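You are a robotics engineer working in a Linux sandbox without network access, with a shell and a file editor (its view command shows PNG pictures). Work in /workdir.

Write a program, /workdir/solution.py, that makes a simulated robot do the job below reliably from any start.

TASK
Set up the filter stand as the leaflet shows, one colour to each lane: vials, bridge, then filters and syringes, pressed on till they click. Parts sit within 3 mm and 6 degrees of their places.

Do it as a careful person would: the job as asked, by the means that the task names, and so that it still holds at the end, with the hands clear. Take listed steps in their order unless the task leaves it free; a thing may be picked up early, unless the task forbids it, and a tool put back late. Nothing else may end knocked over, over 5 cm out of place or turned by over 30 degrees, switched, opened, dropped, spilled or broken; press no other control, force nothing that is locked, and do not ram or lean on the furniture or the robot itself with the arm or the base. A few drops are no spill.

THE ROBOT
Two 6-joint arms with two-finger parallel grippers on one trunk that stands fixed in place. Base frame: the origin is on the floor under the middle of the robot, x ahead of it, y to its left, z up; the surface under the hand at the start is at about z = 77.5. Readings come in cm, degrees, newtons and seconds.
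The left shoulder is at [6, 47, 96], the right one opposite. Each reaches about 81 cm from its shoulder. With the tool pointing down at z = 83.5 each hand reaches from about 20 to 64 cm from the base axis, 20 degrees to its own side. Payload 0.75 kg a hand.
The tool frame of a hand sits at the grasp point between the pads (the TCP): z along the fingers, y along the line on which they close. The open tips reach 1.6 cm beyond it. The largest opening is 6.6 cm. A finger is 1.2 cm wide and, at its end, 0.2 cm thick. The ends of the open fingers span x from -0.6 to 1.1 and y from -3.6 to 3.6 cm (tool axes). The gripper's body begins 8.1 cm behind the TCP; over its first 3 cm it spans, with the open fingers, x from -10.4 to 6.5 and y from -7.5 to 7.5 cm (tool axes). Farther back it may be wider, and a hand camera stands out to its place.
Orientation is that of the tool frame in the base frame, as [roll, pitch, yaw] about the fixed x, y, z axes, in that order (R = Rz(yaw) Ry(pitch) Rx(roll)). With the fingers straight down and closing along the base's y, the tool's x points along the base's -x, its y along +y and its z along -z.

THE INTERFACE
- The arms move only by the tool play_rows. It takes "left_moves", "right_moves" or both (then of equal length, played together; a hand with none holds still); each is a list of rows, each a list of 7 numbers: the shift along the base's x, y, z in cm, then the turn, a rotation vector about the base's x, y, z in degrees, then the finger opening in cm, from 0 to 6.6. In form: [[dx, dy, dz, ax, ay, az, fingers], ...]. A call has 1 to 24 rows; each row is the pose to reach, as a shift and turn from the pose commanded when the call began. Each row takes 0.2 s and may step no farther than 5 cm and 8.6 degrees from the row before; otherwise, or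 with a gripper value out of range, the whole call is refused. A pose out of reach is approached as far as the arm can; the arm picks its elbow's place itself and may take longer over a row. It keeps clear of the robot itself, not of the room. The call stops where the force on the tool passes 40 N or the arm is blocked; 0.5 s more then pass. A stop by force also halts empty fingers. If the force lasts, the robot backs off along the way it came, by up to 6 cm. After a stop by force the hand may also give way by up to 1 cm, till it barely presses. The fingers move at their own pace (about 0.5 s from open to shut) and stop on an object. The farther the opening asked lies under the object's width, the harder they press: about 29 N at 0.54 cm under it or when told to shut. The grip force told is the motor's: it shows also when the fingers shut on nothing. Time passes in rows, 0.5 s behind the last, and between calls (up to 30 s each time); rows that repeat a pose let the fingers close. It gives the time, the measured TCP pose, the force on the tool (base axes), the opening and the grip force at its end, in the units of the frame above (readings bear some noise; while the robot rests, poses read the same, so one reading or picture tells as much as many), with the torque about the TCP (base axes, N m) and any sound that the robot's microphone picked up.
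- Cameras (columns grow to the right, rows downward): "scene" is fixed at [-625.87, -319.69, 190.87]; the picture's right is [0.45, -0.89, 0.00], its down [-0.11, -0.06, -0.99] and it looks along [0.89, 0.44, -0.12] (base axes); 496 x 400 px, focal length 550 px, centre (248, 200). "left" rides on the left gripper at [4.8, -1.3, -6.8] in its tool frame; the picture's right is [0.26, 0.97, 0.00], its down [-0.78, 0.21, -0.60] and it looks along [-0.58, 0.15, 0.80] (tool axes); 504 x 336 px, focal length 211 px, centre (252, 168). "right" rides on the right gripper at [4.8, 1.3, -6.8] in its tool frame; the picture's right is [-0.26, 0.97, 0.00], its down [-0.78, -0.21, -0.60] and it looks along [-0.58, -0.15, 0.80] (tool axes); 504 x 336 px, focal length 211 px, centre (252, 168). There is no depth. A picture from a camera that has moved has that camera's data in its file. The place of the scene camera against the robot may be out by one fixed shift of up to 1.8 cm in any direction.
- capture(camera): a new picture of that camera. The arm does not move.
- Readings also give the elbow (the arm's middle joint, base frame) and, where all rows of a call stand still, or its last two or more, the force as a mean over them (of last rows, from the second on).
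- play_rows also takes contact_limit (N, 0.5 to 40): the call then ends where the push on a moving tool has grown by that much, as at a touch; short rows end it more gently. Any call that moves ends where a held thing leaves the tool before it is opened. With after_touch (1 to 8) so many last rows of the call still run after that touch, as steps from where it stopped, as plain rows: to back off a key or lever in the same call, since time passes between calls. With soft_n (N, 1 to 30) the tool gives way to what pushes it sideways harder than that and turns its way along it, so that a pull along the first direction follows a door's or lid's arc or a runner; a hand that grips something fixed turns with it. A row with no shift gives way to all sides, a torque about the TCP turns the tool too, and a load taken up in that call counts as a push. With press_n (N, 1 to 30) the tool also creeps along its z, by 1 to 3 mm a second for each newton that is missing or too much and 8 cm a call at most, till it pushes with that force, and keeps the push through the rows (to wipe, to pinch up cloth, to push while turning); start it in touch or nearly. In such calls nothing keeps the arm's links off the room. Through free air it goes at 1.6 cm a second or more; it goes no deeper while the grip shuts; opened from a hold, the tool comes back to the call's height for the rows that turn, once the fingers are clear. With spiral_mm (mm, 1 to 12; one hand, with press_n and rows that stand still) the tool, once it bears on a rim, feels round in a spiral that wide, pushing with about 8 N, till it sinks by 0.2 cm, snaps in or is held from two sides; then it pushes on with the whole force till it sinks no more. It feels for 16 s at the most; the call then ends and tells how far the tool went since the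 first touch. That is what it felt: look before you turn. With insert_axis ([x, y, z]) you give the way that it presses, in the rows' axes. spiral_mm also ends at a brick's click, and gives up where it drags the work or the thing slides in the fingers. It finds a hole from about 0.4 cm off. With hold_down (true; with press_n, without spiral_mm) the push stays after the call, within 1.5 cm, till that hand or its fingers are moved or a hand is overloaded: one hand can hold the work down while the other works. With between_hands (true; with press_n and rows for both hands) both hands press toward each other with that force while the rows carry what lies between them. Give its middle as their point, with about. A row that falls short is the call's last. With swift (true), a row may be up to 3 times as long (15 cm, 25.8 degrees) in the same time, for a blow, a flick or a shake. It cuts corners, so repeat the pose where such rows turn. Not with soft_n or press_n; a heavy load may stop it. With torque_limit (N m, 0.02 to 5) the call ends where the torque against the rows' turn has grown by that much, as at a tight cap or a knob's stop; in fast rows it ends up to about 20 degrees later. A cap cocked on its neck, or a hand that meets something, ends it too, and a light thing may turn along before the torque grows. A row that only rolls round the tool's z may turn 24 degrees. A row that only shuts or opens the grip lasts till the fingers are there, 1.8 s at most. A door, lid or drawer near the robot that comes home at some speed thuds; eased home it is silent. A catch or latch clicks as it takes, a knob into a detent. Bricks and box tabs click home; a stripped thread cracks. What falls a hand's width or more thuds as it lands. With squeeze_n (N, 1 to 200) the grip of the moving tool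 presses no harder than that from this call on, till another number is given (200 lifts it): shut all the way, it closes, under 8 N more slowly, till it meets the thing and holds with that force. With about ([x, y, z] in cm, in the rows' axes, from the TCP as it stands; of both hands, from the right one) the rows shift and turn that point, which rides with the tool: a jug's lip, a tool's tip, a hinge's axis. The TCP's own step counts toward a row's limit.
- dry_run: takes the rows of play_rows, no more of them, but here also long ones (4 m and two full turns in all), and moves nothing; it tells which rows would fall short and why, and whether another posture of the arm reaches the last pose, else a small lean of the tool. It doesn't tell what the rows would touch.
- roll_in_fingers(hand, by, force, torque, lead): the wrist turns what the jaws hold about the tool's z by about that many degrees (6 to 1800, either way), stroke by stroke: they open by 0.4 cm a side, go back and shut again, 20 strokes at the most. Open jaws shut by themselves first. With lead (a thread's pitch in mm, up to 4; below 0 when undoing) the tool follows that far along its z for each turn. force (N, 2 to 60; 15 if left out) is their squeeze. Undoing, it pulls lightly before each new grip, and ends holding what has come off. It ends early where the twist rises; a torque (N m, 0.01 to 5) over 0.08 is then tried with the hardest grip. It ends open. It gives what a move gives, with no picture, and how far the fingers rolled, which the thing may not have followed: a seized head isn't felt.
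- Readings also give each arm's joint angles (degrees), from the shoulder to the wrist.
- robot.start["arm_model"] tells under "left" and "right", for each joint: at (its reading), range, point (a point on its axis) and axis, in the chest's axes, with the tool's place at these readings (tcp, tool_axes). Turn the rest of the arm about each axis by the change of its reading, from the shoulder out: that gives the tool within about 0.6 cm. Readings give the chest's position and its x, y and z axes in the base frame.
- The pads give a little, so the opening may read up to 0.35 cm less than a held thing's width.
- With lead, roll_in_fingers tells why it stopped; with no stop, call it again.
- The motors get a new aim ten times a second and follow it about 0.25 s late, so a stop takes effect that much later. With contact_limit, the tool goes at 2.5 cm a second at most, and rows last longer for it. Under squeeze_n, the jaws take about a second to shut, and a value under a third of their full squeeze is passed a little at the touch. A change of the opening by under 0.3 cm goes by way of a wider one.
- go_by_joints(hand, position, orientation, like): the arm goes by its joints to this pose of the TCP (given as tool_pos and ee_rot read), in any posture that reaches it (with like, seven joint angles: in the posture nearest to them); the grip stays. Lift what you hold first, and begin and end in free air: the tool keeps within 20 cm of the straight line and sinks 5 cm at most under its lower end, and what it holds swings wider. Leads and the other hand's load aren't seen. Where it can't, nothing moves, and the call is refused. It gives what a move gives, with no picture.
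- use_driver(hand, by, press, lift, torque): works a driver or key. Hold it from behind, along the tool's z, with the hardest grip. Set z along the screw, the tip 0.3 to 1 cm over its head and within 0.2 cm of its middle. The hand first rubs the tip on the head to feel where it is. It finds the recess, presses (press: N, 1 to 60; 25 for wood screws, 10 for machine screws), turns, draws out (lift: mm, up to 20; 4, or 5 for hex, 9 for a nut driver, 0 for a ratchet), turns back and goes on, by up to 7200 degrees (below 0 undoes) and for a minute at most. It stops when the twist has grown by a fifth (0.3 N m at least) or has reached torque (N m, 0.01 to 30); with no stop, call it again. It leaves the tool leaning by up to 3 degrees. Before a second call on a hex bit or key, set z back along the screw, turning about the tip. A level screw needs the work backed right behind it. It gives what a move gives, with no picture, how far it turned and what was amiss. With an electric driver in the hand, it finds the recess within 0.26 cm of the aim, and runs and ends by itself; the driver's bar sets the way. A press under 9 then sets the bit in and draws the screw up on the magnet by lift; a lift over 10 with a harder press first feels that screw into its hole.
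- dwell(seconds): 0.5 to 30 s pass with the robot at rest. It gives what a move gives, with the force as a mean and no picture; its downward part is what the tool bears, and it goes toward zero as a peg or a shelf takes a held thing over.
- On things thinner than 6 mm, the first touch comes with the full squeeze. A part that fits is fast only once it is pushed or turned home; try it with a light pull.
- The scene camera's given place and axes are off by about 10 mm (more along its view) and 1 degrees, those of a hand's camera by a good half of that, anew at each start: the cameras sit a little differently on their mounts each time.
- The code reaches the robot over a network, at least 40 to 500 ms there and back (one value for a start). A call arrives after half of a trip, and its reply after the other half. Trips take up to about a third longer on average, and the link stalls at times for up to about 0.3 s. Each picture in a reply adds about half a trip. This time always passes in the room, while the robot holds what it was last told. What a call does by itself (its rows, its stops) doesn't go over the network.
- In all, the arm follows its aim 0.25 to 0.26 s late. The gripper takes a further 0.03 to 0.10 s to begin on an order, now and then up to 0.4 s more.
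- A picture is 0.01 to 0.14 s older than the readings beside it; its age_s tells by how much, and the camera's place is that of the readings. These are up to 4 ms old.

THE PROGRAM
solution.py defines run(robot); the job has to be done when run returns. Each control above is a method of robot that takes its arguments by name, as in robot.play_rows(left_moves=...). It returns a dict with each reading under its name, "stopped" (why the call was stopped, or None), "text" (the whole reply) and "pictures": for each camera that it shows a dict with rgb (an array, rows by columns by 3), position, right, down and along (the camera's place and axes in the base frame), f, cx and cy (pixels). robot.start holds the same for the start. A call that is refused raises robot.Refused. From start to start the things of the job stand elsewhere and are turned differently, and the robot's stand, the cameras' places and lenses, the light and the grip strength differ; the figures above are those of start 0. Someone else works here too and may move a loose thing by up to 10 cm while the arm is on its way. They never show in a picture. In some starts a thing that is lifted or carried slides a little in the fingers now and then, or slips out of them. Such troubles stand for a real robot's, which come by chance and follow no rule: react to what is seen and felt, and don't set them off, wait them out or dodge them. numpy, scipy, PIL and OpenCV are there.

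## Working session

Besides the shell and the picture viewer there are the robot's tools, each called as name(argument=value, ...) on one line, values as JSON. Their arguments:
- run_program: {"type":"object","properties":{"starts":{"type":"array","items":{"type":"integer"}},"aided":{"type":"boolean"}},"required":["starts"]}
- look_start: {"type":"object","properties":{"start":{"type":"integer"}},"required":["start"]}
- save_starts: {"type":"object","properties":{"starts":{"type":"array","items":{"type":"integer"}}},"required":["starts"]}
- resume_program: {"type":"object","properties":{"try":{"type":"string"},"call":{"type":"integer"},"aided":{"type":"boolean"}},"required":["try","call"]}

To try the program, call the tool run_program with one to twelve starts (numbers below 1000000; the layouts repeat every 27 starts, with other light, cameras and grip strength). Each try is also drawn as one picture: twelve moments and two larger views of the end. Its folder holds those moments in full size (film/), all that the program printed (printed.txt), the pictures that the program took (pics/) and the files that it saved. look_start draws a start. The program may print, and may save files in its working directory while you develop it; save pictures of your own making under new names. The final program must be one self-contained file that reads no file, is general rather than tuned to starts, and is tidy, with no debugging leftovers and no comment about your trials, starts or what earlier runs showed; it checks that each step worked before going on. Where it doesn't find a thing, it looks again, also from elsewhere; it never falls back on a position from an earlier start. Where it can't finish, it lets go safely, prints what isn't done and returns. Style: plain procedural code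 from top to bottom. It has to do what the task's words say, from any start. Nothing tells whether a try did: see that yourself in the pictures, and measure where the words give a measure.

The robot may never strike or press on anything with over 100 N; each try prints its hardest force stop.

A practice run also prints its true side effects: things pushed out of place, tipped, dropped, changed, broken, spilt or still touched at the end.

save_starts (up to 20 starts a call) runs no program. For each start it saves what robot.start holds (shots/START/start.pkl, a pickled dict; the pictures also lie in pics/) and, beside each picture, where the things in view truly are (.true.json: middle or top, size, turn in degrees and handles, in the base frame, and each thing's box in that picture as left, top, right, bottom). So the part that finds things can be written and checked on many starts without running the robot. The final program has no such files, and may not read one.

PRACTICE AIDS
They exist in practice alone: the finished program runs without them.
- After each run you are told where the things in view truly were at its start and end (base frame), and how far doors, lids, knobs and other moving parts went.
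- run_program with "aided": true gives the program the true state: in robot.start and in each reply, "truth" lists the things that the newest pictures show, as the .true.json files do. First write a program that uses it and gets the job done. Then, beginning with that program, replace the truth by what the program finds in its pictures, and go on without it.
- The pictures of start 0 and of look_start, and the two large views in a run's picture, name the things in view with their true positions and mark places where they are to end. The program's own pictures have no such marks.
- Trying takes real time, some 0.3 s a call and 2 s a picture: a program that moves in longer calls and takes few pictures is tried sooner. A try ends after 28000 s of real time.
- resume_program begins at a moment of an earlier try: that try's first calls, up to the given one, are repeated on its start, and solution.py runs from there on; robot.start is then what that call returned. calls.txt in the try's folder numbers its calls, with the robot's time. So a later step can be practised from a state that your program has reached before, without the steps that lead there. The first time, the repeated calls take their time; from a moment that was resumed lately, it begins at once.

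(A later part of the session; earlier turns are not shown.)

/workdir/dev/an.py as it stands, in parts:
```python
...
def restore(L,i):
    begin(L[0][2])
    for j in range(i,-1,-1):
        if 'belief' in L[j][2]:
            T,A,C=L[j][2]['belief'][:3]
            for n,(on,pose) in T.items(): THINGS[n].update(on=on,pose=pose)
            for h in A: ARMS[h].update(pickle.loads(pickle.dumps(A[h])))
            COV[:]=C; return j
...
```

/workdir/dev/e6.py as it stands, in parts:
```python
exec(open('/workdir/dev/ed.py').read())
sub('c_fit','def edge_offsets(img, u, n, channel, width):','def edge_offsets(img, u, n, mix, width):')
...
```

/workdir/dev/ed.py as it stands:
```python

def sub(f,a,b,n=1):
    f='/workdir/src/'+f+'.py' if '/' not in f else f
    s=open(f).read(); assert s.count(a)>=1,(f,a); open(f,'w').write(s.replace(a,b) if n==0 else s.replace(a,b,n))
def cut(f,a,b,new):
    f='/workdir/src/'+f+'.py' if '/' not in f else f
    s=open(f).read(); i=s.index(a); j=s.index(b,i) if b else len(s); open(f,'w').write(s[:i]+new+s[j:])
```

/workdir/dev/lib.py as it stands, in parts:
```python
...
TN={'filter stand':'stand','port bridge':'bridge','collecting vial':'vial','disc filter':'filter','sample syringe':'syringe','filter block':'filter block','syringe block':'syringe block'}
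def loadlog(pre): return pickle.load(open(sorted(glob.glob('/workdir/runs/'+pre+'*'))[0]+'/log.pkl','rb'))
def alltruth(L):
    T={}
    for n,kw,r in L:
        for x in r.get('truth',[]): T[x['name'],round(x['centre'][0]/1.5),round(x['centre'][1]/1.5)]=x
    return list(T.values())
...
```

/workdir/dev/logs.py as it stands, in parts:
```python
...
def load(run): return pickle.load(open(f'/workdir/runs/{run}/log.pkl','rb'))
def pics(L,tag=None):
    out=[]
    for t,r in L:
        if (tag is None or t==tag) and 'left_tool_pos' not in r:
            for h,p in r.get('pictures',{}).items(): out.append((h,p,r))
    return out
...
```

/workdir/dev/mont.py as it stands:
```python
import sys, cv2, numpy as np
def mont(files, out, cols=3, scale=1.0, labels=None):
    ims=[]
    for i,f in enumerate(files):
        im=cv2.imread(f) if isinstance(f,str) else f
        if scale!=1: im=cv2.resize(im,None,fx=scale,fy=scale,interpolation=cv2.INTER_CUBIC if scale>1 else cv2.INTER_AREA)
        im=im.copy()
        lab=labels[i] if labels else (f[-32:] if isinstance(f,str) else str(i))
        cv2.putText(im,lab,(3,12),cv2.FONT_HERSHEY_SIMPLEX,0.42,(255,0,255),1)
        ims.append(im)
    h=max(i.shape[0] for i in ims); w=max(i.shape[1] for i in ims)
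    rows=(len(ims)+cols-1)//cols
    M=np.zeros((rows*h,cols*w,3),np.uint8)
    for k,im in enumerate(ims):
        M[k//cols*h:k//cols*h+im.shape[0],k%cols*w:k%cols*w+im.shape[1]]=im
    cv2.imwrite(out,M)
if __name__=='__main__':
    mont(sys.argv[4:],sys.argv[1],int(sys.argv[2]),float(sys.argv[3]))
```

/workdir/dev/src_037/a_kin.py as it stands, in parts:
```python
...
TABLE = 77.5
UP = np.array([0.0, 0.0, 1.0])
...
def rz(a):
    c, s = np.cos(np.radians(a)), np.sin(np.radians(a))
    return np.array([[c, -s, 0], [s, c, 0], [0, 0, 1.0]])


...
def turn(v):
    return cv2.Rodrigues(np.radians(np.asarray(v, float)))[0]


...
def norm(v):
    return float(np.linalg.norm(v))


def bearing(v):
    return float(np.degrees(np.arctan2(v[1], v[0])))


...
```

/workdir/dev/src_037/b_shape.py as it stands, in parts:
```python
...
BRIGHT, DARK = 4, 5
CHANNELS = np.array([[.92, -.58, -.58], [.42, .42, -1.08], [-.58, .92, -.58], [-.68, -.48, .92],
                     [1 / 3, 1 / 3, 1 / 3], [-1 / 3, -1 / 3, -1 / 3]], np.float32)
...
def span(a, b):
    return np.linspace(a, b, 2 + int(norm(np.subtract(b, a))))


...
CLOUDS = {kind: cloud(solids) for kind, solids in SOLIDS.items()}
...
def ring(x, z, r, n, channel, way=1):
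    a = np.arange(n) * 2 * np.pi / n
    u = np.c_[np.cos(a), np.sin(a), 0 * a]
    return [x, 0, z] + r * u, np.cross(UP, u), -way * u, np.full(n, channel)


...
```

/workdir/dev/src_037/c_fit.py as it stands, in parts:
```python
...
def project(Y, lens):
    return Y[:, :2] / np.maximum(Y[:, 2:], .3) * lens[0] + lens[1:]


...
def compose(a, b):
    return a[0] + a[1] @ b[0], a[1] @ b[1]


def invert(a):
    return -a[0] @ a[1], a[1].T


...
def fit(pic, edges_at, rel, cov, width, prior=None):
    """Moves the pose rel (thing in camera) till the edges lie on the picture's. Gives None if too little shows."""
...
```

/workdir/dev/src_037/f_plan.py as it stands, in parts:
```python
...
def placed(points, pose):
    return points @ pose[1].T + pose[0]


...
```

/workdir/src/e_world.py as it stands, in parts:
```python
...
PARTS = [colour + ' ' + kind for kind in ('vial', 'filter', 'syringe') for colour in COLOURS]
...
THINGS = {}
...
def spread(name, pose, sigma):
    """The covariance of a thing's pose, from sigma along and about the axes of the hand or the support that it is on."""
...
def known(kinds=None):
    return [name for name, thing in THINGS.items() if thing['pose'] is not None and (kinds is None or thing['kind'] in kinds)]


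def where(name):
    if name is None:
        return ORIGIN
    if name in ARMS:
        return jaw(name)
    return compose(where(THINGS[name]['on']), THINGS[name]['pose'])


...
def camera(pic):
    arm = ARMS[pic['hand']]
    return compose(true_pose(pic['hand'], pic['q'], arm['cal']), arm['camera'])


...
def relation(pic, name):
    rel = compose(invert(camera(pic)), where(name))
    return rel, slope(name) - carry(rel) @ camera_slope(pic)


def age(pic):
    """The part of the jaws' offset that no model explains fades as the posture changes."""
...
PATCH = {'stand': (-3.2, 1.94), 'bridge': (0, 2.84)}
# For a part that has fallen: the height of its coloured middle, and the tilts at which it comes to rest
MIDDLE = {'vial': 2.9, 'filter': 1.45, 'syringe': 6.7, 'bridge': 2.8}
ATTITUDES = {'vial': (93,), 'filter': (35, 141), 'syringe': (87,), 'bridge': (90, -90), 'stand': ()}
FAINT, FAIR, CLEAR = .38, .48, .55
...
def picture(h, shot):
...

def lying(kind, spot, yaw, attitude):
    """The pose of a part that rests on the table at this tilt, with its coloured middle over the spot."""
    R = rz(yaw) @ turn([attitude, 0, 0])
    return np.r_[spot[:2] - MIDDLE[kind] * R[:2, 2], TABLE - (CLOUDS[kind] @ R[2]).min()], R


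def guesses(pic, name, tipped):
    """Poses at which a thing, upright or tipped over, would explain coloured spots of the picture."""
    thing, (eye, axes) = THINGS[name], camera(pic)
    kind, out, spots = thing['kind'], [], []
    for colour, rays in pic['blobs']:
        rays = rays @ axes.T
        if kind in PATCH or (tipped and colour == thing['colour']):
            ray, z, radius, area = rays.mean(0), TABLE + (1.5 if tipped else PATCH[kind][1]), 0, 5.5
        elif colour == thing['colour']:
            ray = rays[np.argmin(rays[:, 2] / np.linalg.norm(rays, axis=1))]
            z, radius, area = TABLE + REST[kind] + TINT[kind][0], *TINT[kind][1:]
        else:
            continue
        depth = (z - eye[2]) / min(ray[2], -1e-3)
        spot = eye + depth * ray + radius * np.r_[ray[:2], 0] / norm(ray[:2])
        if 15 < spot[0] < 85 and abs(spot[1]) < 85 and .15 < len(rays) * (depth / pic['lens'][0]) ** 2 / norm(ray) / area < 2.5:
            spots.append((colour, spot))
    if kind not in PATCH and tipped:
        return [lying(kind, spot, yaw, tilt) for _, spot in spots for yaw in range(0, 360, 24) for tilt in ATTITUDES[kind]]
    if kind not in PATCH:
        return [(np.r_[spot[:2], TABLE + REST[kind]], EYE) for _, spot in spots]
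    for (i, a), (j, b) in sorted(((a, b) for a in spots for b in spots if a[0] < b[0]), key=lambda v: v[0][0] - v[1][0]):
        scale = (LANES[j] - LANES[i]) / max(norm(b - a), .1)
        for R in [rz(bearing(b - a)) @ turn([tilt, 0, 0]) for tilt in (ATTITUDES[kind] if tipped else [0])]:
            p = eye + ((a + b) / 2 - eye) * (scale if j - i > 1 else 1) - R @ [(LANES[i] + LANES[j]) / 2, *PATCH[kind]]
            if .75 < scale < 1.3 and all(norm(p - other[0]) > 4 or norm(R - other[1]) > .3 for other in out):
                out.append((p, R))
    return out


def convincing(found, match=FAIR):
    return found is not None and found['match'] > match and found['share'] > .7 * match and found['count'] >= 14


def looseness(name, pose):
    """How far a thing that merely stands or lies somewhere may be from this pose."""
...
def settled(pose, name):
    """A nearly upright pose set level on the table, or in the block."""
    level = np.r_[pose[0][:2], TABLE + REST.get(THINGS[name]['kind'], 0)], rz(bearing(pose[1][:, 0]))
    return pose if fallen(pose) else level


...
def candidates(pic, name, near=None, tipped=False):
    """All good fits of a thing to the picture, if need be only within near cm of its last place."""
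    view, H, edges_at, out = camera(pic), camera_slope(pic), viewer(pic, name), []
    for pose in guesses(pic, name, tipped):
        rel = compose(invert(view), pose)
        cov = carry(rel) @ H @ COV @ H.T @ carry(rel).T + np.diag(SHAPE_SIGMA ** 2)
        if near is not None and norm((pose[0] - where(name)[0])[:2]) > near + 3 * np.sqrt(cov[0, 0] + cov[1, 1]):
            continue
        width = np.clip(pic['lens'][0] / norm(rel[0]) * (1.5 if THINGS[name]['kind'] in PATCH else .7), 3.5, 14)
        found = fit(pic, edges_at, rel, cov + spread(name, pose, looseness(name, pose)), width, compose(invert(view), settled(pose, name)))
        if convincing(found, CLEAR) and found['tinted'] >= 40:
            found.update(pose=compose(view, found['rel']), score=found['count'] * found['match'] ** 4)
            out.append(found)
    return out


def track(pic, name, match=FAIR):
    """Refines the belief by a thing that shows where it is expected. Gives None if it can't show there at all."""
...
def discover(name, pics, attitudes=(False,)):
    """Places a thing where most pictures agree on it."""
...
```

View /workdir/view/a.png

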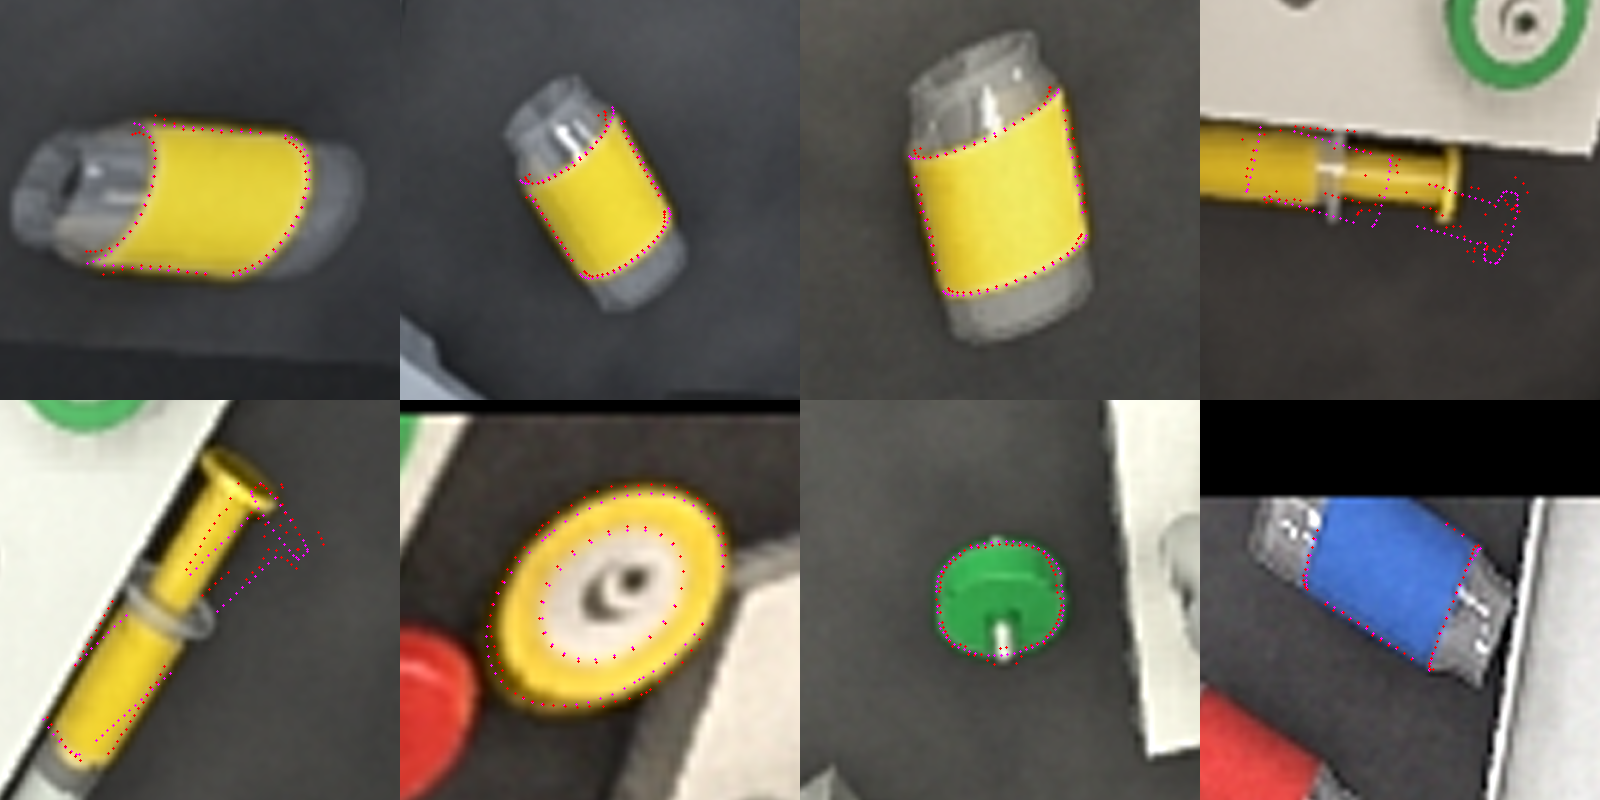

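```bash
cd /workdir && python - <<'E'
exec(open('/workdir/dev/ed.py').read())
sub('b_shape','[.42, .42, -1.08]','[.5, .5, -1.0]')
f='e_world'
sub(f,"""# For a part that has fallen: the height of its coloured middle, and the tilts at which it comes to rest
MIDDLE = {'vial': 2.9, 'filter': 1.45, 'syringe': 6.7, 'bridge': 2.8}""","""# For a part that has fallen: where along it the middle of a coloured spot may be, and the tilts at which it comes to rest
MIDDLES = {'vial': (2.9,), 'filter': (1.45,), 'syringe': (6.7, 8.2), 'bridge': (2.8,)}""")
cut(f,"def lying(","def guesses(",'''def lying(kind, spot, yaw, tilt, middle):
    """The pose of a part that rests on the table at this tilt, with the given point of its axis over the spot."""
    R = rz(yaw) @ turn([tilt, 0, 0])
    return np.r_[spot[:2] - middle * R[:2, 2], TABLE - (CLOUDS[kind] @ R[2]).min()], R


''')
sub(f,"TABLE + (1.5 if tipped else PATCH[kind][1]), 0, 5.5","TABLE + (1.5 if tipped else PATCH[kind][1]), 0, 5.5 if kind in PATCH else 8")
sub(f,"""        return [lying(kind, spot, yaw, tilt) for _, spot in spots for yaw in range(0, 360, 24) for tilt in ATTITUDES[kind]]""",
"""        return [lying(kind, spot, *way) for _, spot in spots if spot[0] < 70
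                for way in itertools.product(range(0, 360, 20), ATTITUDES[kind], MIDDLES[kind])]""")
cut(f,"        found = fit(pic, edges_at, rel, cov + spread(","        if convincing(found, CLEAR)",'''        cov, prior = cov + spread(name, pose, looseness(name, pose)), compose(invert(view), settled(pose, name))
        found = fit(pic, edges_at, rel, cov, width, prior)
        if tipped and convincing(found, .3):
            found = fit(pic, edges_at, found['rel'], cov, 3, prior)
''')
E
(python dev/p1.py 162 163 165 166 > /tmp/p1a.txt 2>&1 &  python dev/p1.py 168 170 173 175 > /tmp/p1b.txt 2>&1; wait; cat /tmp/p1a.txt /tmp/p1b.txt | cut -c1-140)
```

```text
162 red vial        support 359  7s tracked 9 at [46.34 44.07 79.67] err [-0.46  0.37  0.17] tilt 107/72 bearing -85/130
162 green vial      support 397  5s tracked 16 at [53.73 28.11 80.37] err [-0.37  0.31  0.07] tilt 0/0 bearing 86/-56
162 red filter      support 186  13s tracked 11 at [41.75 -0.39 78.87] err [-0.15  0.21 -0.03] tilt 150/0 bearing -25/-46
162 green filter    support 304  9s tracked 9 at [45.62  5.5  79.66] err [-0.48  0.2   0.76] tilt 1/0 bearing 1/-69
162 red syringe     support 203  12s tracked 13 at [57.06  2.23 78.78] err [-0.14  0.23  0.18] tilt 85/87 bearing -6/86
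162 blue syringe    support 278  14s tracked 16 at [52.77 25.41 78.83] err [-0.43  0.31  0.23] tilt 87/87 bearing -160/-72
162 bridge          support 1054  1s tracked 9 at [31.69 28.01 79.31] err [-0.31  0.21  0.01] tilt 0/0 bearing -117/55
163 red vial        support 308  5s tracked 14 at [54.77  3.97 80.57] err [ 0.27  0.27 -0.03] tilt 92/93 bearing 51/148
163 blue vial       support 251  3s tracked 12 at [46.62 -7.51 78.75] err [0.32 0.09 0.05] tilt 88/93 bearing 78/-10
163 red filter      support 200  7s tracked 12 at [ 49.61 -20.13  78.87] err [ 0.41  0.27 -0.03] tilt 141/141 bearing 119/97
163 yellow filter   support 450  9s tracked 13 at [ 48.59 -16.22  78.77] err [0.39 0.18 0.07] tilt 145/35 bearing 24/-50
163 red syringe     support 146  5s tracked 10 at [35.14 -7.42 79.83] err [0.44 0.18 0.13] tilt 76/75 bearing 0/107
163 blue syringe    support 16  2s tracked 1 at [ 51.36 -10.66  78.23] err [16.66 -3.06 -1.47] tilt 86/75 bearing 96/107
165 red vial        support 398  8s tracked 16 at [54.92 26.89 80.21] err [ 0.02 -0.21 -0.09] tilt 1/180 bearing 28/-19
165 green vial      support 146  3s tracked 12 at [52.79 42.35 78.83] err [-0.01 -0.25  0.03] tilt 92/93 bearing 0/90
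165 red filter      support 590  11s tracked 15 at [44.88 24.06 80.62] err [-0.02 -0.14  0.02] tilt 35/35 bearing 150/9
165 blue filter     support 159  7s tracked 8 at [58.68  7.59 78.43] err [-0.02 -0.31 -0.47] tilt 47/141 bearing 11/29
165 red syringe     support 266  9s tracked 13 at [59.72 20.18 78.68] err [-0.18 -0.32  0.08] tilt 85/87 bearing -68/-157
165 yellow syringe  support 199  8s tracked 9 at [38.67 -1.13 78.73] err [-0.23 -0.13  0.13] tilt 86/87 bearing 118/-146
165 bridge          support 278  1s tracked 7 at [33.99 33.5  79.34] err [ 0.19 -0.3  -0.56] tilt 0/3 bearing -111/75
166 red vial        support 304  5s tracked 13 at [63.03 18.48 78.65] err [-0.07  0.78 -0.15] tilt 92/93 bearing -68/-162
166 red filter      support 210  6s tracked 13 at [ 42.47 -11.53  78.84] err [ 0.07  0.47 -0.06] tilt 142/141 bearing -89/95
166 yellow filter   support 24  6s tracked 6 at [ 50.67 -23.3   79.13] err [ 4.27  5.5  -0.77] tilt 130/0 bearing -154/-81
166 yellow syringe  support 142  7s tracked 15 at [ 53.23 -27.43  78.63] err [0.23 0.57 0.03] tilt 87/87 bearing 121/-149
166 green syringe   support 201  9s tracked 2 at [67.72 -1.64 78.69] err [-0.18  0.66  0.09] tilt 95/87 bearing 37/-38
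166 bridge          support 0  0s
168 yellow vial     support 216  2s tracked 7 at [34.54  7.81 78.78] err [0.14 0.01 0.08] tilt 94/93 bearing -109/-17
168 blue vial       support 318  5s tracked 11 at [48.34 35.89 80.32] err [ 0.44 -0.11  0.02] tilt 0/0 bearing 29/14
168 red filter      support 537  5s tracked 11 at [57.6  16.58 79.89] err [ 0.1  -0.32  0.09] tilt 3/8 bearing -136/-60
168 blue filter     support 51  7s tracked 2 at [64.74 -0.73 78.56] err [ 10.04 -13.33  -1.24] tilt 149/0 bearing -92/-72
168 green syringe   support 139  10s tracked 14 at [61.87  0.59 78.59] err [ 0.17 -0.31 -0.01] tilt 86/87 bearing 27/-60
168 blue syringe    support 238  9s tracked 15 at [57.36 -0.6  79.85] err [ 0.06 -0.3   0.05] tilt 72/73 bearing -37/41
170 red vial        support 28  3s tracked 2 at [48.15 -1.84 80.75] err [ 1.05  0.86 -1.45] tilt 0/0 bearing -23/176
170 yellow vial     support 133  2s tracked 5 at [28.94  1.43 78.83] err [-0.36 -0.27  0.03] tilt 86/93 bearing 15/115
170 red filter      support 104  3s tracked 7 at [ 50.59 -16.99  79.87] err [-0.41 -0.49  0.07] tilt 0/0 bearing -48/-30
170 green filter    support 64  11s tracked 4 at [ 49.35 -25.37  78.86] err [-0.45 -0.47 -0.04] tilt 141/141 bearing 166/147
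170 green syringe   support 118  10s tracked 10 at [ 63.65 -16.63  78.64] err [-0.35 -0.63  0.04] tilt 86/87 bearing 1/46
170 blue syringe    support 361  9s tracked 14 at [47.51 -7.58 80.25] err [-0.29 -0.38 -0.05] tilt 90/89 bearing 24/111
170 bridge          support 0  1s
173 red vial        support 555  3s tracked 16 at [53.39 13.24 78.69] err [ 0.39 -0.36 -0.11] tilt 93/93 bearing 71/161
173 blue vial       support 420  5s tracked 15 at [47.66 16.57 78.63] err [ 0.46 -0.33 -0.07] tilt 92/93 bearing 75/162
173 green filter    support 290  5s tracked 14 at [53.71 -9.57 78.76] err [ 0.41 -0.37  0.06] tilt 35/35 bearing 76/-131
173 blue filter     support 405  6s tracked 14 at [ 55.76 -14.15  78.59] err [ 0.46 -0.35 -0.11] tilt 34/35 bearing -68/-39
173 yellow syringe  support 120  9s tracked 15 at [57.4  -1.81 80.31] err [ 0.3  -0.31  0.01] tilt 89/89 bearing 130/-139
173 blue syringe    support 6  2s tracked 0 at [64.2  -4.82 78.73] err [ 7.1  -3.32 -1.57] tilt 86/89 bearing -13/-139
173 bridge          support 34  0s tracked 7 at [56.68 -2.71 79.27] err [27.98 -3.81  0.17] tilt 0/90 bearing -20/37
175 yellow vial     support 283  6s tracked 12 at [57.64 22.92 78.62] err [ 0.54 -0.08 -0.18] tilt 91/93 bearing 56/139
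175 green vial      support 66  5s tracked 10 at [59.15 20.77 78.78] err [ 0.45 -0.03  0.08] tilt 88/93 bearing -119/153
175 red filter      support 374  4s tracked 16 at [51.38 -0.4  79.84] err [ 0.28 -0.2   0.04] tilt 0/0 bearing 22/-6
175 yellow filter   support 323  10s tracked 11 at [66.68  4.6  78.89] err [ 0.48 -0.2  -0.01] tilt 142/141 bearing 78/-22
175 yellow syringe  support 190  8s tracked 15 at [62.78 -4.66 79.17] err [ 0.28 -0.26  0.07] tilt 94/95 bearing 24/115
175 green syringe   support 53  10s tracked 13 at [ 60.64 -12.74  78.79] err [ 0.14 -0.24  0.19] tilt 87/87 bearing -175/-79
175 bridge          support 0  0s
```

```bash
cd /workdir && cat > dev/p5.py <<'E'
# collect fitted views of vials and filters (fallen and upright) with the true direction
exec(open('/workdir/dev/an.py').read())
OUT=[]
for tag in sys.argv[2:]:
    L=loadlog('038_start'+tag); i0=len(L)-48; T=alltruth(L[i0:]); restore(L,len(L)-1)
    lost=[n for n in PARTS[:8] if n not in known()]; pics=[]
    for i in range(i0,len(L)):
        if L[i][0]=='capture':
            h=L[i][1]['camera']; pic=picture(h,L[i][2]['pictures'][h]); pic['i']=i; pics.append(pic)
            for n in known():
                if n!='monitor' and norm(where(n)[0]-camera(pic)[0])<55: age(pic); track(pic,n)
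    for n in PARTS[:8]:
        kind=THINGS[n]['kind']
        if n in lost and discover(n,pics,(False,True))<55: THINGS[n]['pose']=None; continue
        ok=[pic for pic in pics if (age(pic),track(pic,n))[1]]
        p,R=where(n); c=p+R[:,2]*{'vial':2.85,'filter':1.4}[kind]
        x=min([x for x in T if TN.get(x['name'])==kind],key=lambda x:norm(c-x['centre'])); t=np.degrees(np.arccos(R[2,2]))
        right=abs(t-x['tilt'])<abs(180-t-x['tilt'])
        OUT.append((tag,n,t,x['tilt'],right,[(pic['img'].astype(np.uint8),pic['lens'],relation(pic,n)[0]) for pic in ok]))
pickle.dump(OUT,open(sys.argv[1],'wb'))
E
(python dev/p5.py /tmp/e1.pkl 162 163 165 166 & python dev/p5.py /tmp/e2.pkl 168 170 173 175; wait)
cat > dev/p6.py <<'E'
exec(open('/workdir/dev/lib.py').read())
O=pickle.load(open('/tmp/e1.pkl','rb'))+pickle.load(open('/tmp/e2.pkl','rb'))
def samp(img,lens,rel,P):
    u=project(placed(P,rel),lens).astype(np.float32); return cv2.remap(img,u[None],None,cv2.INTER_LINEAR,borderMode=cv2.BORDER_REPLICATE)[0]
def vial(img,lens,rel):
    eye=invert(rel)[0]; out=[]
    for z0,z1 in ((4.75,5.6),(1.1,.25)):
        P=np.array([[0,0,z] for z in np.linspace(z0,z1,5)])[:,None]+(1.0*np.array([rz(bearing(eye)+a)[:,0] for a in np.linspace(-55,55,11)]))
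        g=np.log(samp(img,lens,rel,P.reshape(-1,3)).mean(1)+10).reshape(5,11)
        out.append((g.std(),abs(np.diff(g,axis=1)).mean(),g.mean()))
    return np.log(out[0][0]/out[1][0]),np.log(out[0][1]/out[1][1]),out[0][2]-out[1][2]
def filt(img,lens,rel,colour):
    eye=invert(rel)[0]; top=eye[2]>1.45; steep=abs(eye[2]-1.45)/norm(eye-1.45*UP)
    c=samp(img,lens,rel,ring(0,1.9 if top else 1.0,.75,16,0)[0]); s=np.median(1-c.min(1)/c.max(1))
    return (.4-s)*(1 if top else -1),steep
for tag,n,t,tt,right,V in O:
    if tt<4 and t<10 and 'filter' in n: continue
    if 'vial' in n:
        e=np.array([vial(v[0].astype(np.float32),*v[1:]) for v in V]).reshape(-1,3)*(1 if right else -1)
        print(tag,n,'%.0f/%d'%(t,tt),len(V),'mean',e.mean(0),'neg',(e<0).sum(0))
    else:
        e=np.array([filt(v[0].astype(np.float32),*v[1:],0) for v in V]); print(tag,n,'%.0f/%d'%(t,tt),' '.join('%.2f(%.1f)'%(a*(1 if right else -1),b) for a,b in e))
E
python dev/p6.py 2>&1 | grep -v Warn
```

```text
  print(tag,n,'%.0f/%d'%(t,tt),len(V),'mean',e.mean(0),'neg',(e<0).sum(0))
  ret = um.true_divide(
162 red vial 107/72 9 mean [-0.14 -0.22  0.2 ] neg [4 6 1]
162 yellow vial 0/93 0 mean [nan nan nan] neg [0 0 0]
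162 green vial 0/0 16 mean [-0.59  0.47  0.14] neg [16  3  1]
162 blue vial 0/0 6 mean [-0.7   0.27  0.21] neg [6 1 0]
162 red filter 146/0 0.32(1.0) 0.32(0.9) 0.28(1.0) 0.33(1.0) 0.35(1.0) 0.31(0.9) 0.37(0.9) 0.28(0.9) 0.32(0.9) 0.36(0.9) 0.28(0.7)
163 red vial 92/93 14 mean [ 0.15 -0.17 -0.2 ] neg [ 7  9 13]
163 yellow vial 1/0 6 mean [-0.01  0.53  0.04] neg [4 3 1]
163 green vial 0/0 12 mean [-0.05  0.66  0.17] neg [6 0 0]
163 blue vial 93/93 12 mean [0.34 0.5  0.02] neg [1 0 7]
163 red filter 141/141 0.15(0.1) -0.20(0.1) 0.18(0.0) 0.38(0.8) 0.40(0.7) 0.36(0.4) 0.29(0.3) 0.36(0.5) 0.30(0.3) 0.35(0.3) 0.36(0.4) 0.32(0.3) 0.35(0.5)
163 yellow filter 145/35 0.29(0.7) 0.32(0.7) 0.30(0.6) 0.26(0.9) 0.25(1.0) 0.25(0.9) 0.25(1.0) 0.23(1.0) 0.22(1.0) 0.25(0.9) 0.23(0.9) 0.24(0.9) 0.19(1.0)
165 red vial 1/180 16 mean [-0.17 -0.13 -0.43] neg [10  9 16]
165 yellow vial 1/0 13 mean [ 0.25  0.49 -0.07] neg [4 2 3]
165 green vial 92/93 11 mean [ 0.15 -0.13 -0.15] neg [ 2  6 10]
165 blue vial 0/0 12 mean [-0.68 -0.26 -0.04] neg [11  8  7]
165 red filter 35/35 0.35(1.0) 0.33(0.9) 0.32(0.8) 0.34(0.9) 0.32(1.0) 0.31(1.0) 0.28(0.9) 0.33(0.7) 0.31(0.8) 0.29(0.8) 0.29(1.0) 0.25(0.5) 0.31(0.5) 0.21(0.5) 0.24(0.4)
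165 blue filter 47/141 0.08(0.1) -0.15(0.0) -0.05(0.1) 0.03(0.0) 0.03(0.0) 0.07(0.0) -0.07(0.0) 0.01(0.0) 0.20(0.0)
166 red vial 92/93 13 mean [-0.2  -0.26 -0.11] neg [6 8 9]
166 yellow vial 1/0 7 mean [0.21 0.8  0.07] neg [4 0 0]
166 green vial 0/93 0 mean [nan nan nan] neg [0 0 0]
166 blue vial 0/0 10 mean [0.15 0.5  0.15] neg [4 0 0]
166 red filter 142/141 0.34(1.0) 0.32(0.9) 0.34(0.9) 0.34(1.0) 0.29(0.9) 0.33(0.6) 0.14(0.1) 0.31(0.4) 0.34(0.6) 0.35(0.8) 0.37(0.7) 0.35(0.7) 0.20(0.3)
168 red vial 1/0 9 mean [-0.75  0.16 -0.21] neg [9 2 9]
168 yellow vial 94/93 7 mean [ 0.23  0.91 -0.17] neg [3 1 2]
168 green vial 0/0 6 mean [-0.22  0.47  0.3 ] neg [5 1 0]
168 blue vial 0/0 11 mean [0.1  0.65 0.1 ] neg [3 0 1]
168 red filter 3/8 0.37(0.7) 0.37(0.9) 0.37(0.8) 0.34(0.6) 0.37(0.7) 0.36(0.8) 0.38(0.8) 0.34(0.6) 0.35(0.6) 0.35(0.7) 0.31(0.5)
168 blue filter 150/0 0.29(0.7) -0.13(0.2)
170 yellow vial 94/93 5 mean [0.84 1.26 0.04] neg [0 0 1]
170 green vial 0/0 14 mean [-0.47  0.56  0.08] neg [13  0  6]
170 blue vial 0/0 15 mean [-0.31  0.49  0.11] neg [10  3  1]
170 green filter 153/0 -0.21(0.3) -0.19(0.5) -0.10(0.2)
173 red vial 93/93 16 mean [-0.31 -0.57 -0.16] neg [12 15 15]
173 yellow vial 1/0 12 mean [-0.01  0.33 -0.05] neg [7 3 2]
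173 green vial 0/0 9 mean [-0.62  0.18  0.17] neg [8 4 1]
173 blue vial 92/93 15 mean [ 0.31 -0.14 -0.09] neg [ 5 11 11]
173 green filter 34/35 0.37(0.9) 0.35(0.8) 0.37(0.6) 0.36(0.7) 0.36(0.7) 0.38(0.8) 0.35(0.7) 0.34(0.5) 0.31(0.3) 0.31(0.4) 0.34(0.6) 0.33(0.6) 0.33(0.6)
173 blue filter 34/35 0.27(0.1) 0.33(0.2) 0.20(0.1) 0.37(0.8) 0.36(0.7) 0.36(0.5) 0.38(0.4) 0.37(0.5) 0.38(0.4) 0.34(0.4) 0.36(0.5) 0.36(0.4) 0.34(0.6)
175 red vial 0/0 6 mean [-0.65  0.17  0.13] neg [4 4 1]
175 yellow vial 91/93 12 mean [ 0.48 -0.57 -0.21] neg [ 4 12 11]
175 green vial 88/93 11 mean [-0.   -0.21 -0.09] neg [ 6  7 10]
175 blue vial 1/0 11 mean [-0.39  0.42 -0.14] neg [11  1 11]
175 yellow filter 141/141 0.40(0.6) 0.32(0.4) 0.37(0.5) 0.07(0.2) 0.39(0.9) 0.38(0.8) 0.37(0.8) 0.37(0.7) 0.38(0.8) 0.40(0.8) 0.31(0.8)
```

```bash
cd /workdir && cat > dev/p7.py <<'E'
exec(open('/workdir/dev/lib.py').read())
O=pickle.load(open('/tmp/e1.pkl','rb'))+pickle.load(open('/tmp/e2.pkl','rb')); ims=[]
for tag,n,t,tt,right,V in O:
    if 'vial' in n and V and tt>10:
        row=[]
        for img,lens,rel in sorted(V,key=lambda v:norm(v[2][0])+20*abs(invert(v[2])[0][2]-2.9)/norm(v[2][0]))[:4]:
            a,b=project(placed(np.array([[0,0,0],[0,0,5.7]]),rel),lens); m=(a+b)/2; k=200/(211/norm(rel[0])*8); d=(b-a)/norm(b-a)
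            A=k*np.array([[-d[1],d[0]],[-d[0],-d[1]]]); im=cv2.warpAffine(cv2.cvtColor((255*(img/255.)**.7).astype(np.uint8),cv2.COLOR_RGB2BGR),np.c_[A,np.array([100,100])-A@m],(200,200),flags=cv2.INTER_CUBIC)
            cv2.putText(im,'%s %s %.0f'%(tag,n,t),(3,12),0,.4,(255,0,255)); row.append(im)
        ims+=row
while len(ims)%8: ims.append(0*ims[0])
cv2.imwrite('view/a.png',np.vstack([np.hstack(ims[k:k+8]) for k in range(0,len(ims),8)]))
E
python dev/p7.py
```

```text
(no output)
```

View /workdir/view/a.png

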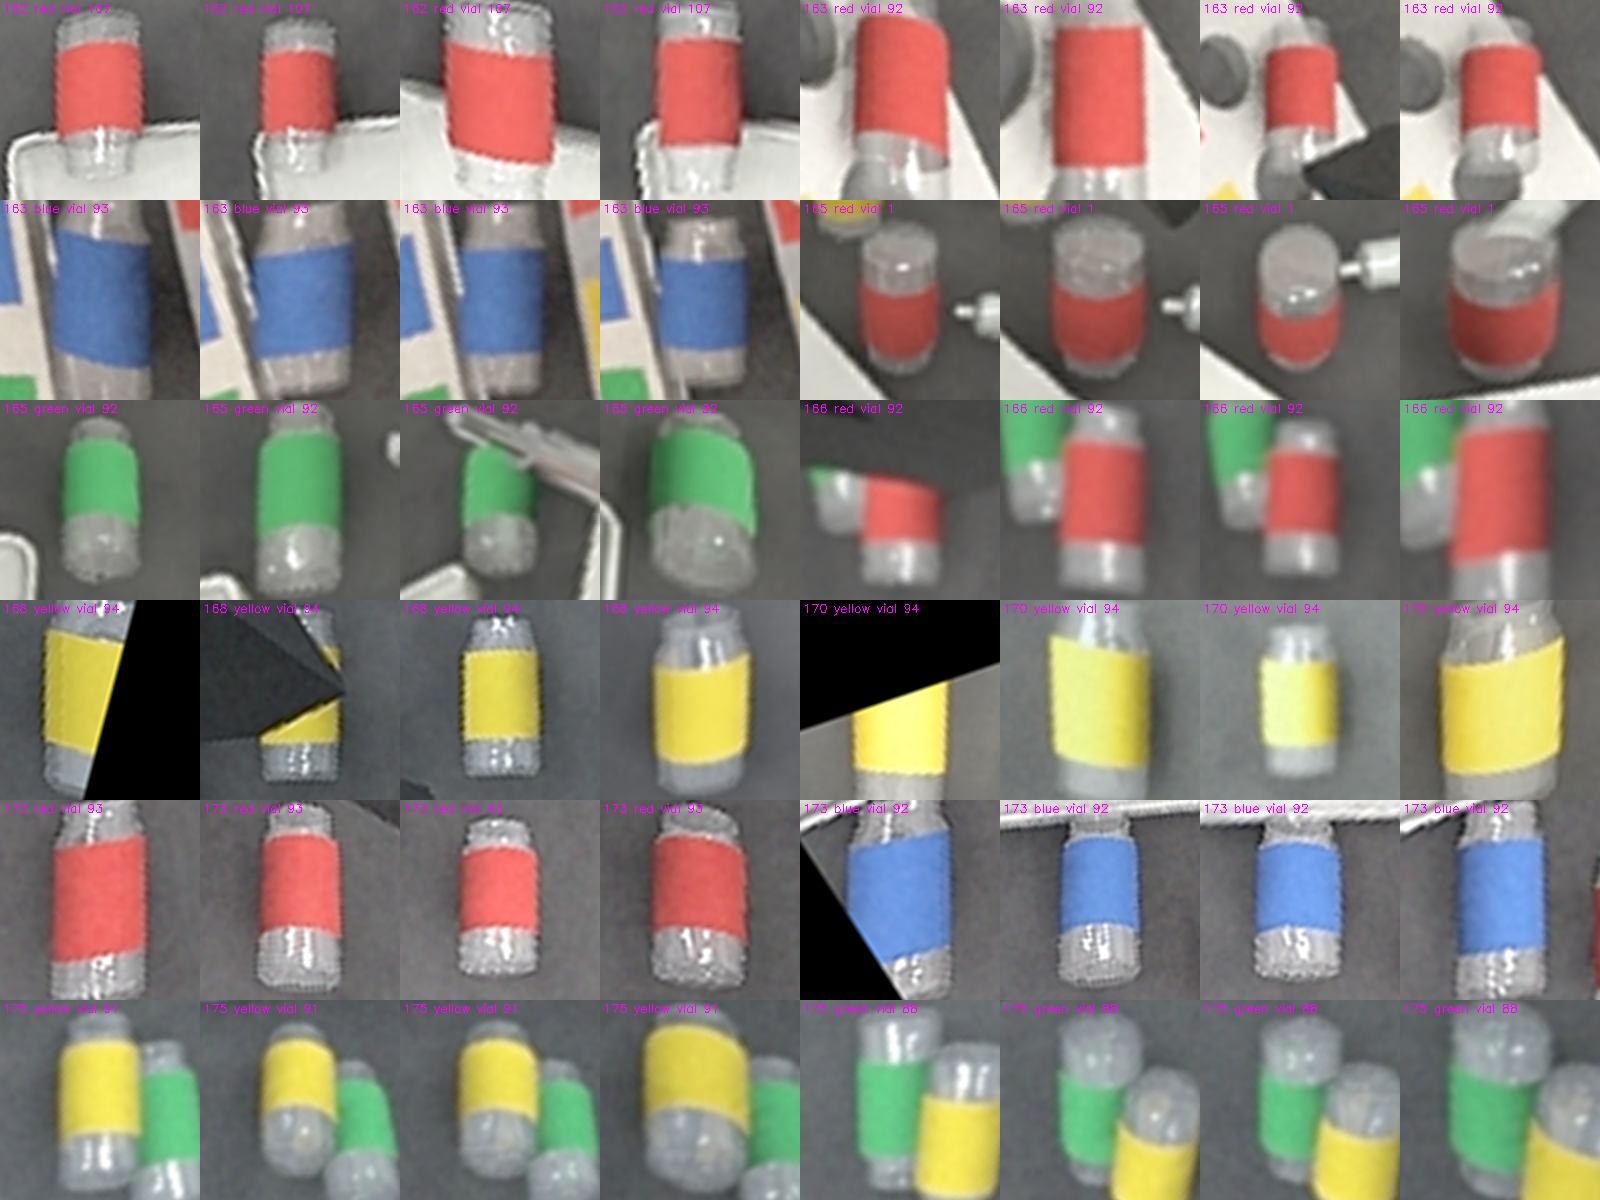

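```bash
cd /workdir && cat > dev/p6.py <<'E'
exec(open('/workdir/dev/lib.py').read())
O=pickle.load(open('/tmp/e1.pkl','rb'))+pickle.load(open('/tmp/e2.pkl','rb'))
def samp(img,u): return cv2.remap(img,u[None].astype(np.float32),None,cv2.INTER_LINEAR,borderMode=cv2.BORDER_REPLICATE)[0]
FL=(5.85*UP,turn([180,0,0]))
# mean picture of lying vials in (lateral, axial) coordinates, seen about square on
acc=[]
for tag,n,t,tt,right,V in O:
    if 'vial' in n and tt==93 and tag not in('166','175'):
        for img,lens,rel in V:
            rel=rel if right else compose(rel,FL); eye=invert(rel)[0]
            if abs(eye[2]-2.9)/norm(eye)>.3 or norm(eye)>38: continue
            s=rz(bearing(eye)+90)[:,0]; X,Z=np.meshgrid(np.arange(-2,2.01,.1),np.arange(6.6,-.8,-.1))
            g=np.log(samp(img.astype(np.float32),project(placed(X.reshape(-1,1)*s+Z.reshape(-1,1)*UP,rel),lens)).mean(1)+10).reshape(X.shape); acc.append(g-np.median(g[:,[0,-1]]))
m=np.median(acc,0); m=(m+m[:,::-1])/2; print(len(acc)); print('    ',np.arange(.6,1.8,.1))
for z,row in zip(np.arange(6.6,-.8,-.1),m):
    if 4.3<z<6.2 or -.4<z<1.5: print('%.1f'%z,(100*row[26:38]).round())
E
python dev/p6.py
```

```text
8
     [0.6 0.7 0.8 0.9 1.  1.1 1.2 1.3 1.4 1.5 1.6 1.7 1.8]
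6.1 [3. 2. 3. 6. 6. 8. 8. 8. 8. 8. 8. 8.]
6.0 [5. 1. 5. 6. 1. 4. 6. 6. 6. 6. 6. 7.]
5.9 [7. 6. 7. 9. 9. 5. 3. 5. 5. 4. 4. 4.]
5.8 [31. 30. 28. 26. 23. 14.  7.  6.  6.  5.  4.  3.]
5.7 [48. 47. 44. 38. 32. 21.  7.  3.  5.  5.  4.  3.]
5.6 [54. 53. 51. 43. 32. 23.  5.  1.  3.  3.  3.  2.]
5.5 [57. 53. 50. 44. 30. 23.  7.  1.  0.  1.  2.  2.]
5.4 [59. 55. 50. 44. 31. 21.  6. -1. -1. -0.  1.  2.]
5.3 [60. 56. 51. 43. 32. 20.  1. -3. -2. -1.  0.  2.]
5.2 [59. 56. 51. 42. 32. 19.  2. -5. -3. -2. -0.  7.]
5.1 [59. 55. 51. 42. 32. 21.  6. -4. -4. -3. -1.  5.]
5.0 [62. 54. 51. 44. 35. 25. 16.  3. -5. -4. -2.  2.]
4.9 [57. 56. 52. 47. 38. 28. 24. 10. -5. -6. -2.  1.]
4.8 [53. 53. 50. 48. 41. 32. 26. 13. -6. -8. -1.  1.]
4.7 [51. 46. 51. 47. 42. 33. 25. 17.  2. -7. -0. -1.]
4.6 [50. 47. 44. 46. 44. 38. 33. 28. 10. -6. -1. -2.]
4.5 [59. 57. 55. 54. 50. 45. 41. 36. 18. -8. -2. -4.]
4.4 [65. 63. 60. 57. 51. 46. 41. 35. 20. -7. -3. -6.]
4.3 [66. 64. 61. 57. 50. 44. 38. 33. 21. -2. -3. -6.]
1.4 [ 74.  73.  71.  69.  66.  62.  54.  49.  25.  -6. -14. -13.]
1.3 [ 72.  69.  67.  67.  59.  53.  43.  40.  23.  -5. -15. -10.]
1.2 [ 68.  70.  61.  55.  54.  46.  32.  25.  10.  -8. -14. -10.]
1.1 [ 61.  60.  56.  55.  49.  41.  32.  22.   4.  -6. -12. -11.]
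1.0 [ 59.  58.  56.  54.  50.  39.  30.  23.   4.  -5. -12. -10.]
0.9 [ 58.  58.  57.  55.  50.  40.  30.  24.   4.  -6. -11. -10.]
0.8 [ 59.  57.  56.  55.  49.  40.  31.  22.   9.  -8. -10.  -8.]
0.7 [59. 58. 56. 53. 46. 38. 31. 23. 11. -3. -7. -6.]
0.6 [59. 57. 55. 53. 47. 39. 31. 23. 10. -3. -7. -6.]
0.5 [61. 58. 56. 53. 48. 41. 32. 26. 15. -2. -6. -7.]
0.4 [61. 59. 58. 55. 51. 44. 33. 25. 14. -3. -6. -7.]
0.3 [56. 54. 53. 53. 49. 40. 31. 23. 12. -2. -5. -4.]
0.2 [50. 51. 48. 44. 39. 29. 24. 23.  8. -2. -3. -2.]
0.1 [42. 41. 37. 33. 30. 24. 19. 14.  3. -0. -0.  0.]
0.0 [29. 27. 24. 21. 17. 14. 10.  4. -1. -1.  1.  1.]
-0.1 [11.  9.  7.  6.  5.  0.  1.  1. -1. -0.  0. -0.]
-0.2 [ 2.  1. -1. -2. -3. -2. -2. -2. -2. -2. -2. -1.]
-0.3 [-2. -2. -3. -3. -3. -2. -2. -2. -2. -2. -1. -1.]
-0.4 [-3. -3. -3. -2. -2. -1. -2. -2. -1. -1. -1.  0.]
```

```bash
cd /workdir && cat > dev/p6.py <<'E'
exec(open('/workdir/dev/lib.py').read())
O=pickle.load(open('/tmp/e1.pkl','rb'))+pickle.load(open('/tmp/e2.pkl','rb'))
def samp(img,lens,rel,P):
    u=project(placed(P,rel),lens).astype(np.float32); return cv2.remap(img,u[None],None,cv2.INTER_LINEAR,borderMode=cv2.BORDER_REPLICATE)[0]
def vial(img,lens,rel):
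    eye=invert(rel)[0]; s=rz(bearing(eye)+90)[:,0]; w=[]
    for z in (.55,5.35):
        g=[[np.log(samp(img,lens,rel,span(k*r*s+(z-.2)*UP,k*r*s+(z+.2)*UP)).mean()+10) for r in (1.26,1.6)] for k in (-1,1)]
        w.append(np.minimum(abs(np.diff(g)),.3).mean())
    return w[0]-w[1],abs(eye[2]-2.9)/norm(eye-2.9*UP),norm(eye)
for tag,n,t,tt,right,V in O:
    if 'vial' in n and V:
        e=np.array([vial(v[0].astype(np.float32),*v[1:]) for v in V]).reshape(-1,3); e[:,0]*=(1 if right else -1); e=e[np.argsort(e[:,1])]
        print(tag,n,'%.0f/%d'%(t,tt),'sum %.2f '%(e[:,0]*(1-e[:,1]**2)).sum(),' '.join('%d(%.1f)'%(100*a,b) for a,b,c in e))
E
python dev/p6.py
```

```text
162 red vial 107/72 sum 1.58  18(0.1) 28(0.1) 28(0.2) 18(0.2) 22(0.3) 25(0.4) 3(0.6) 23(0.6) 13(0.6)
162 green vial 0/0 sum 0.82  -4(0.4) 5(0.5) 3(0.5) -5(0.6) 3(0.6) 25(0.6) 16(0.6) 14(0.6) 24(0.7) 10(0.7) 19(0.7) 3(0.7) 9(0.7) 9(0.7) 14(0.8) -8(0.9)
162 blue vial 0/0 sum 0.45  6(0.4) 11(0.6) 24(0.6) 13(0.7) 19(0.8) 12(0.8)
163 red vial 92/93 sum 1.27  16(0.0) 11(0.1) 5(0.1) 17(0.1) 20(0.3) 16(0.3) 17(0.3) 13(0.4) -1(0.6) 7(0.6) 8(0.7) 17(0.7) 0(0.8) -1(0.9)
163 yellow vial 1/0 sum 0.52  19(0.5) 17(0.7) 24(0.7) 8(0.8) 19(0.8) 13(0.8)
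163 green vial 0/0 sum 1.09  9(0.5) 18(0.5) 23(0.5) 25(0.6) 13(0.6) 9(0.6) 16(0.6) 9(0.6) 25(0.7) 6(0.7) 14(0.7) -3(0.8)
163 blue vial 93/93 sum 0.80  18(0.0) 15(0.1) 16(0.1) 7(0.2) -11(0.3) 8(0.3) 12(0.3) 0(0.3) 11(0.4) 0(0.4) 0(0.5) 10(0.7)
165 red vial 1/180 sum 0.68  -6(0.4) 5(0.5) 9(0.5) 11(0.6) -4(0.6) 10(0.6) 21(0.6) 12(0.6) 14(0.6) 3(0.7) 2(0.7) 5(0.7) 5(0.7) 11(0.7) 13(0.8) 3(0.9)
165 yellow vial 1/0 sum 1.69  13(0.4) 21(0.4) 12(0.5) 23(0.5) 27(0.5) 27(0.6) 20(0.6) 16(0.6) 27(0.6) 23(0.6) 14(0.6) 24(0.8) 0(0.8)
165 green vial 92/93 sum 1.03  15(0.3) 20(0.4) 20(0.4) 16(0.5) 19(0.5) 20(0.5) 18(0.5) 9(0.6) -21(0.6) 6(0.7) 3(0.8)
165 blue vial 0/0 sum 0.35  -1(0.4) -1(0.5) 3(0.6) 4(0.6) 2(0.6) 8(0.6) 15(0.6) 5(0.6) 14(0.7) -2(0.7) 11(0.7) -1(0.8)
166 red vial 92/93 sum 1.14  8(0.1) 6(0.1) 27(0.1) 7(0.2) 17(0.2) 16(0.2) 3(0.2) 11(0.3) 8(0.3) 0(0.3) 9(0.4) 4(0.5) 0(0.7)
166 yellow vial 1/0 sum 0.29  12(0.6) 23(0.7) 17(0.7) 3(0.8) 1(0.9) -4(0.9) 0(0.9)
166 blue vial 0/0 sum 1.51  10(0.4) 15(0.4) 19(0.5) 25(0.5) 28(0.5) 24(0.5) 26(0.5) 27(0.6) 21(0.7) 12(0.7)
168 red vial 1/0 sum 0.60  -5(0.4) 1(0.4) 18(0.5) 28(0.5) 6(0.5) 21(0.5) -11(0.5) 19(0.7) 7(0.7)
168 yellow vial 94/93 sum 1.20  12(0.1) 20(0.1) 23(0.1) 27(0.3) 19(0.4) 17(0.6) 16(0.6)
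168 green vial 0/0 sum 0.48  10(0.5) 25(0.6) 25(0.7) 15(0.8) 14(0.9) 0(0.9)
168 blue vial 0/0 sum 1.02  26(0.5) 11(0.6) 15(0.6) 22(0.7) 20(0.7) 24(0.7) 28(0.7) 7(0.7) 16(0.7) 11(0.9) 1(0.9)
170 yellow vial 94/93 sum 1.25  28(0.0) 22(0.1) 24(0.1) 27(0.3) 27(0.3)
170 green vial 0/0 sum 0.95  27(0.5) 11(0.6) 27(0.6) 12(0.7) 24(0.7) 14(0.7) 9(0.8) 21(0.8) 16(0.8) 13(0.8) 4(0.9) 2(0.9) 0(0.9) 0(0.9)
170 blue vial 0/0 sum 1.35  13(0.5) 17(0.5) 9(0.5) 16(0.6) 29(0.6) 16(0.6) 17(0.6) 23(0.7) 11(0.7) 24(0.7) 9(0.7) 12(0.7) 5(0.7) 6(0.8) 7(0.8)
173 red vial 93/93 sum 1.79  22(0.0) 19(0.1) 16(0.1) -5(0.2) 21(0.3) 13(0.3) 21(0.3) 24(0.3) 13(0.3) 18(0.4) 14(0.4) 2(0.6) 9(0.6) 2(0.7) 6(0.7) -7(0.8)
173 yellow vial 1/0 sum 1.10  0(0.4) 15(0.4) 12(0.5) 17(0.5) 13(0.5) 15(0.6) 14(0.6) 22(0.6) 21(0.6) 18(0.6) 19(0.7) 0(0.8)
173 green vial 0/0 sum 0.70  21(0.6) 29(0.6) 27(0.7) 27(0.8) 17(0.8) 17(0.8) 4(0.9) 9(0.9) 2(0.9)
173 blue vial 92/93 sum 1.64  8(0.0) -2(0.1) 19(0.1) 24(0.2) 22(0.3) 21(0.3) 12(0.3) 18(0.3) 18(0.4) 19(0.4) -1(0.5) 9(0.6) 4(0.6) 3(0.7) 13(0.7)
175 red vial 0/0 sum 0.01  4(0.6) 0(0.7) 8(0.8) -7(0.8) 0(0.8) -9(0.9)
175 yellow vial 91/93 sum -0.10  16(0.3) 2(0.3) 6(0.4) 0(0.6) -11(0.6) 6(0.6) -7(0.6) -14(0.6) -13(0.7) 2(0.8) -13(0.8) -12(0.8)
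175 green vial 88/93 sum 1.15  14(0.2) 21(0.2) 7(0.3) 12(0.5) 19(0.5) 16(0.5) 17(0.5) 16(0.6) 12(0.6) 5(0.7) 16(0.9)
175 blue vial 1/0 sum 0.74  9(0.4) 16(0.4) 4(0.5) -1(0.5) 8(0.5) 15(0.6) 12(0.6) 6(0.6) 19(0.6) 6(0.7) 14(0.8)
```

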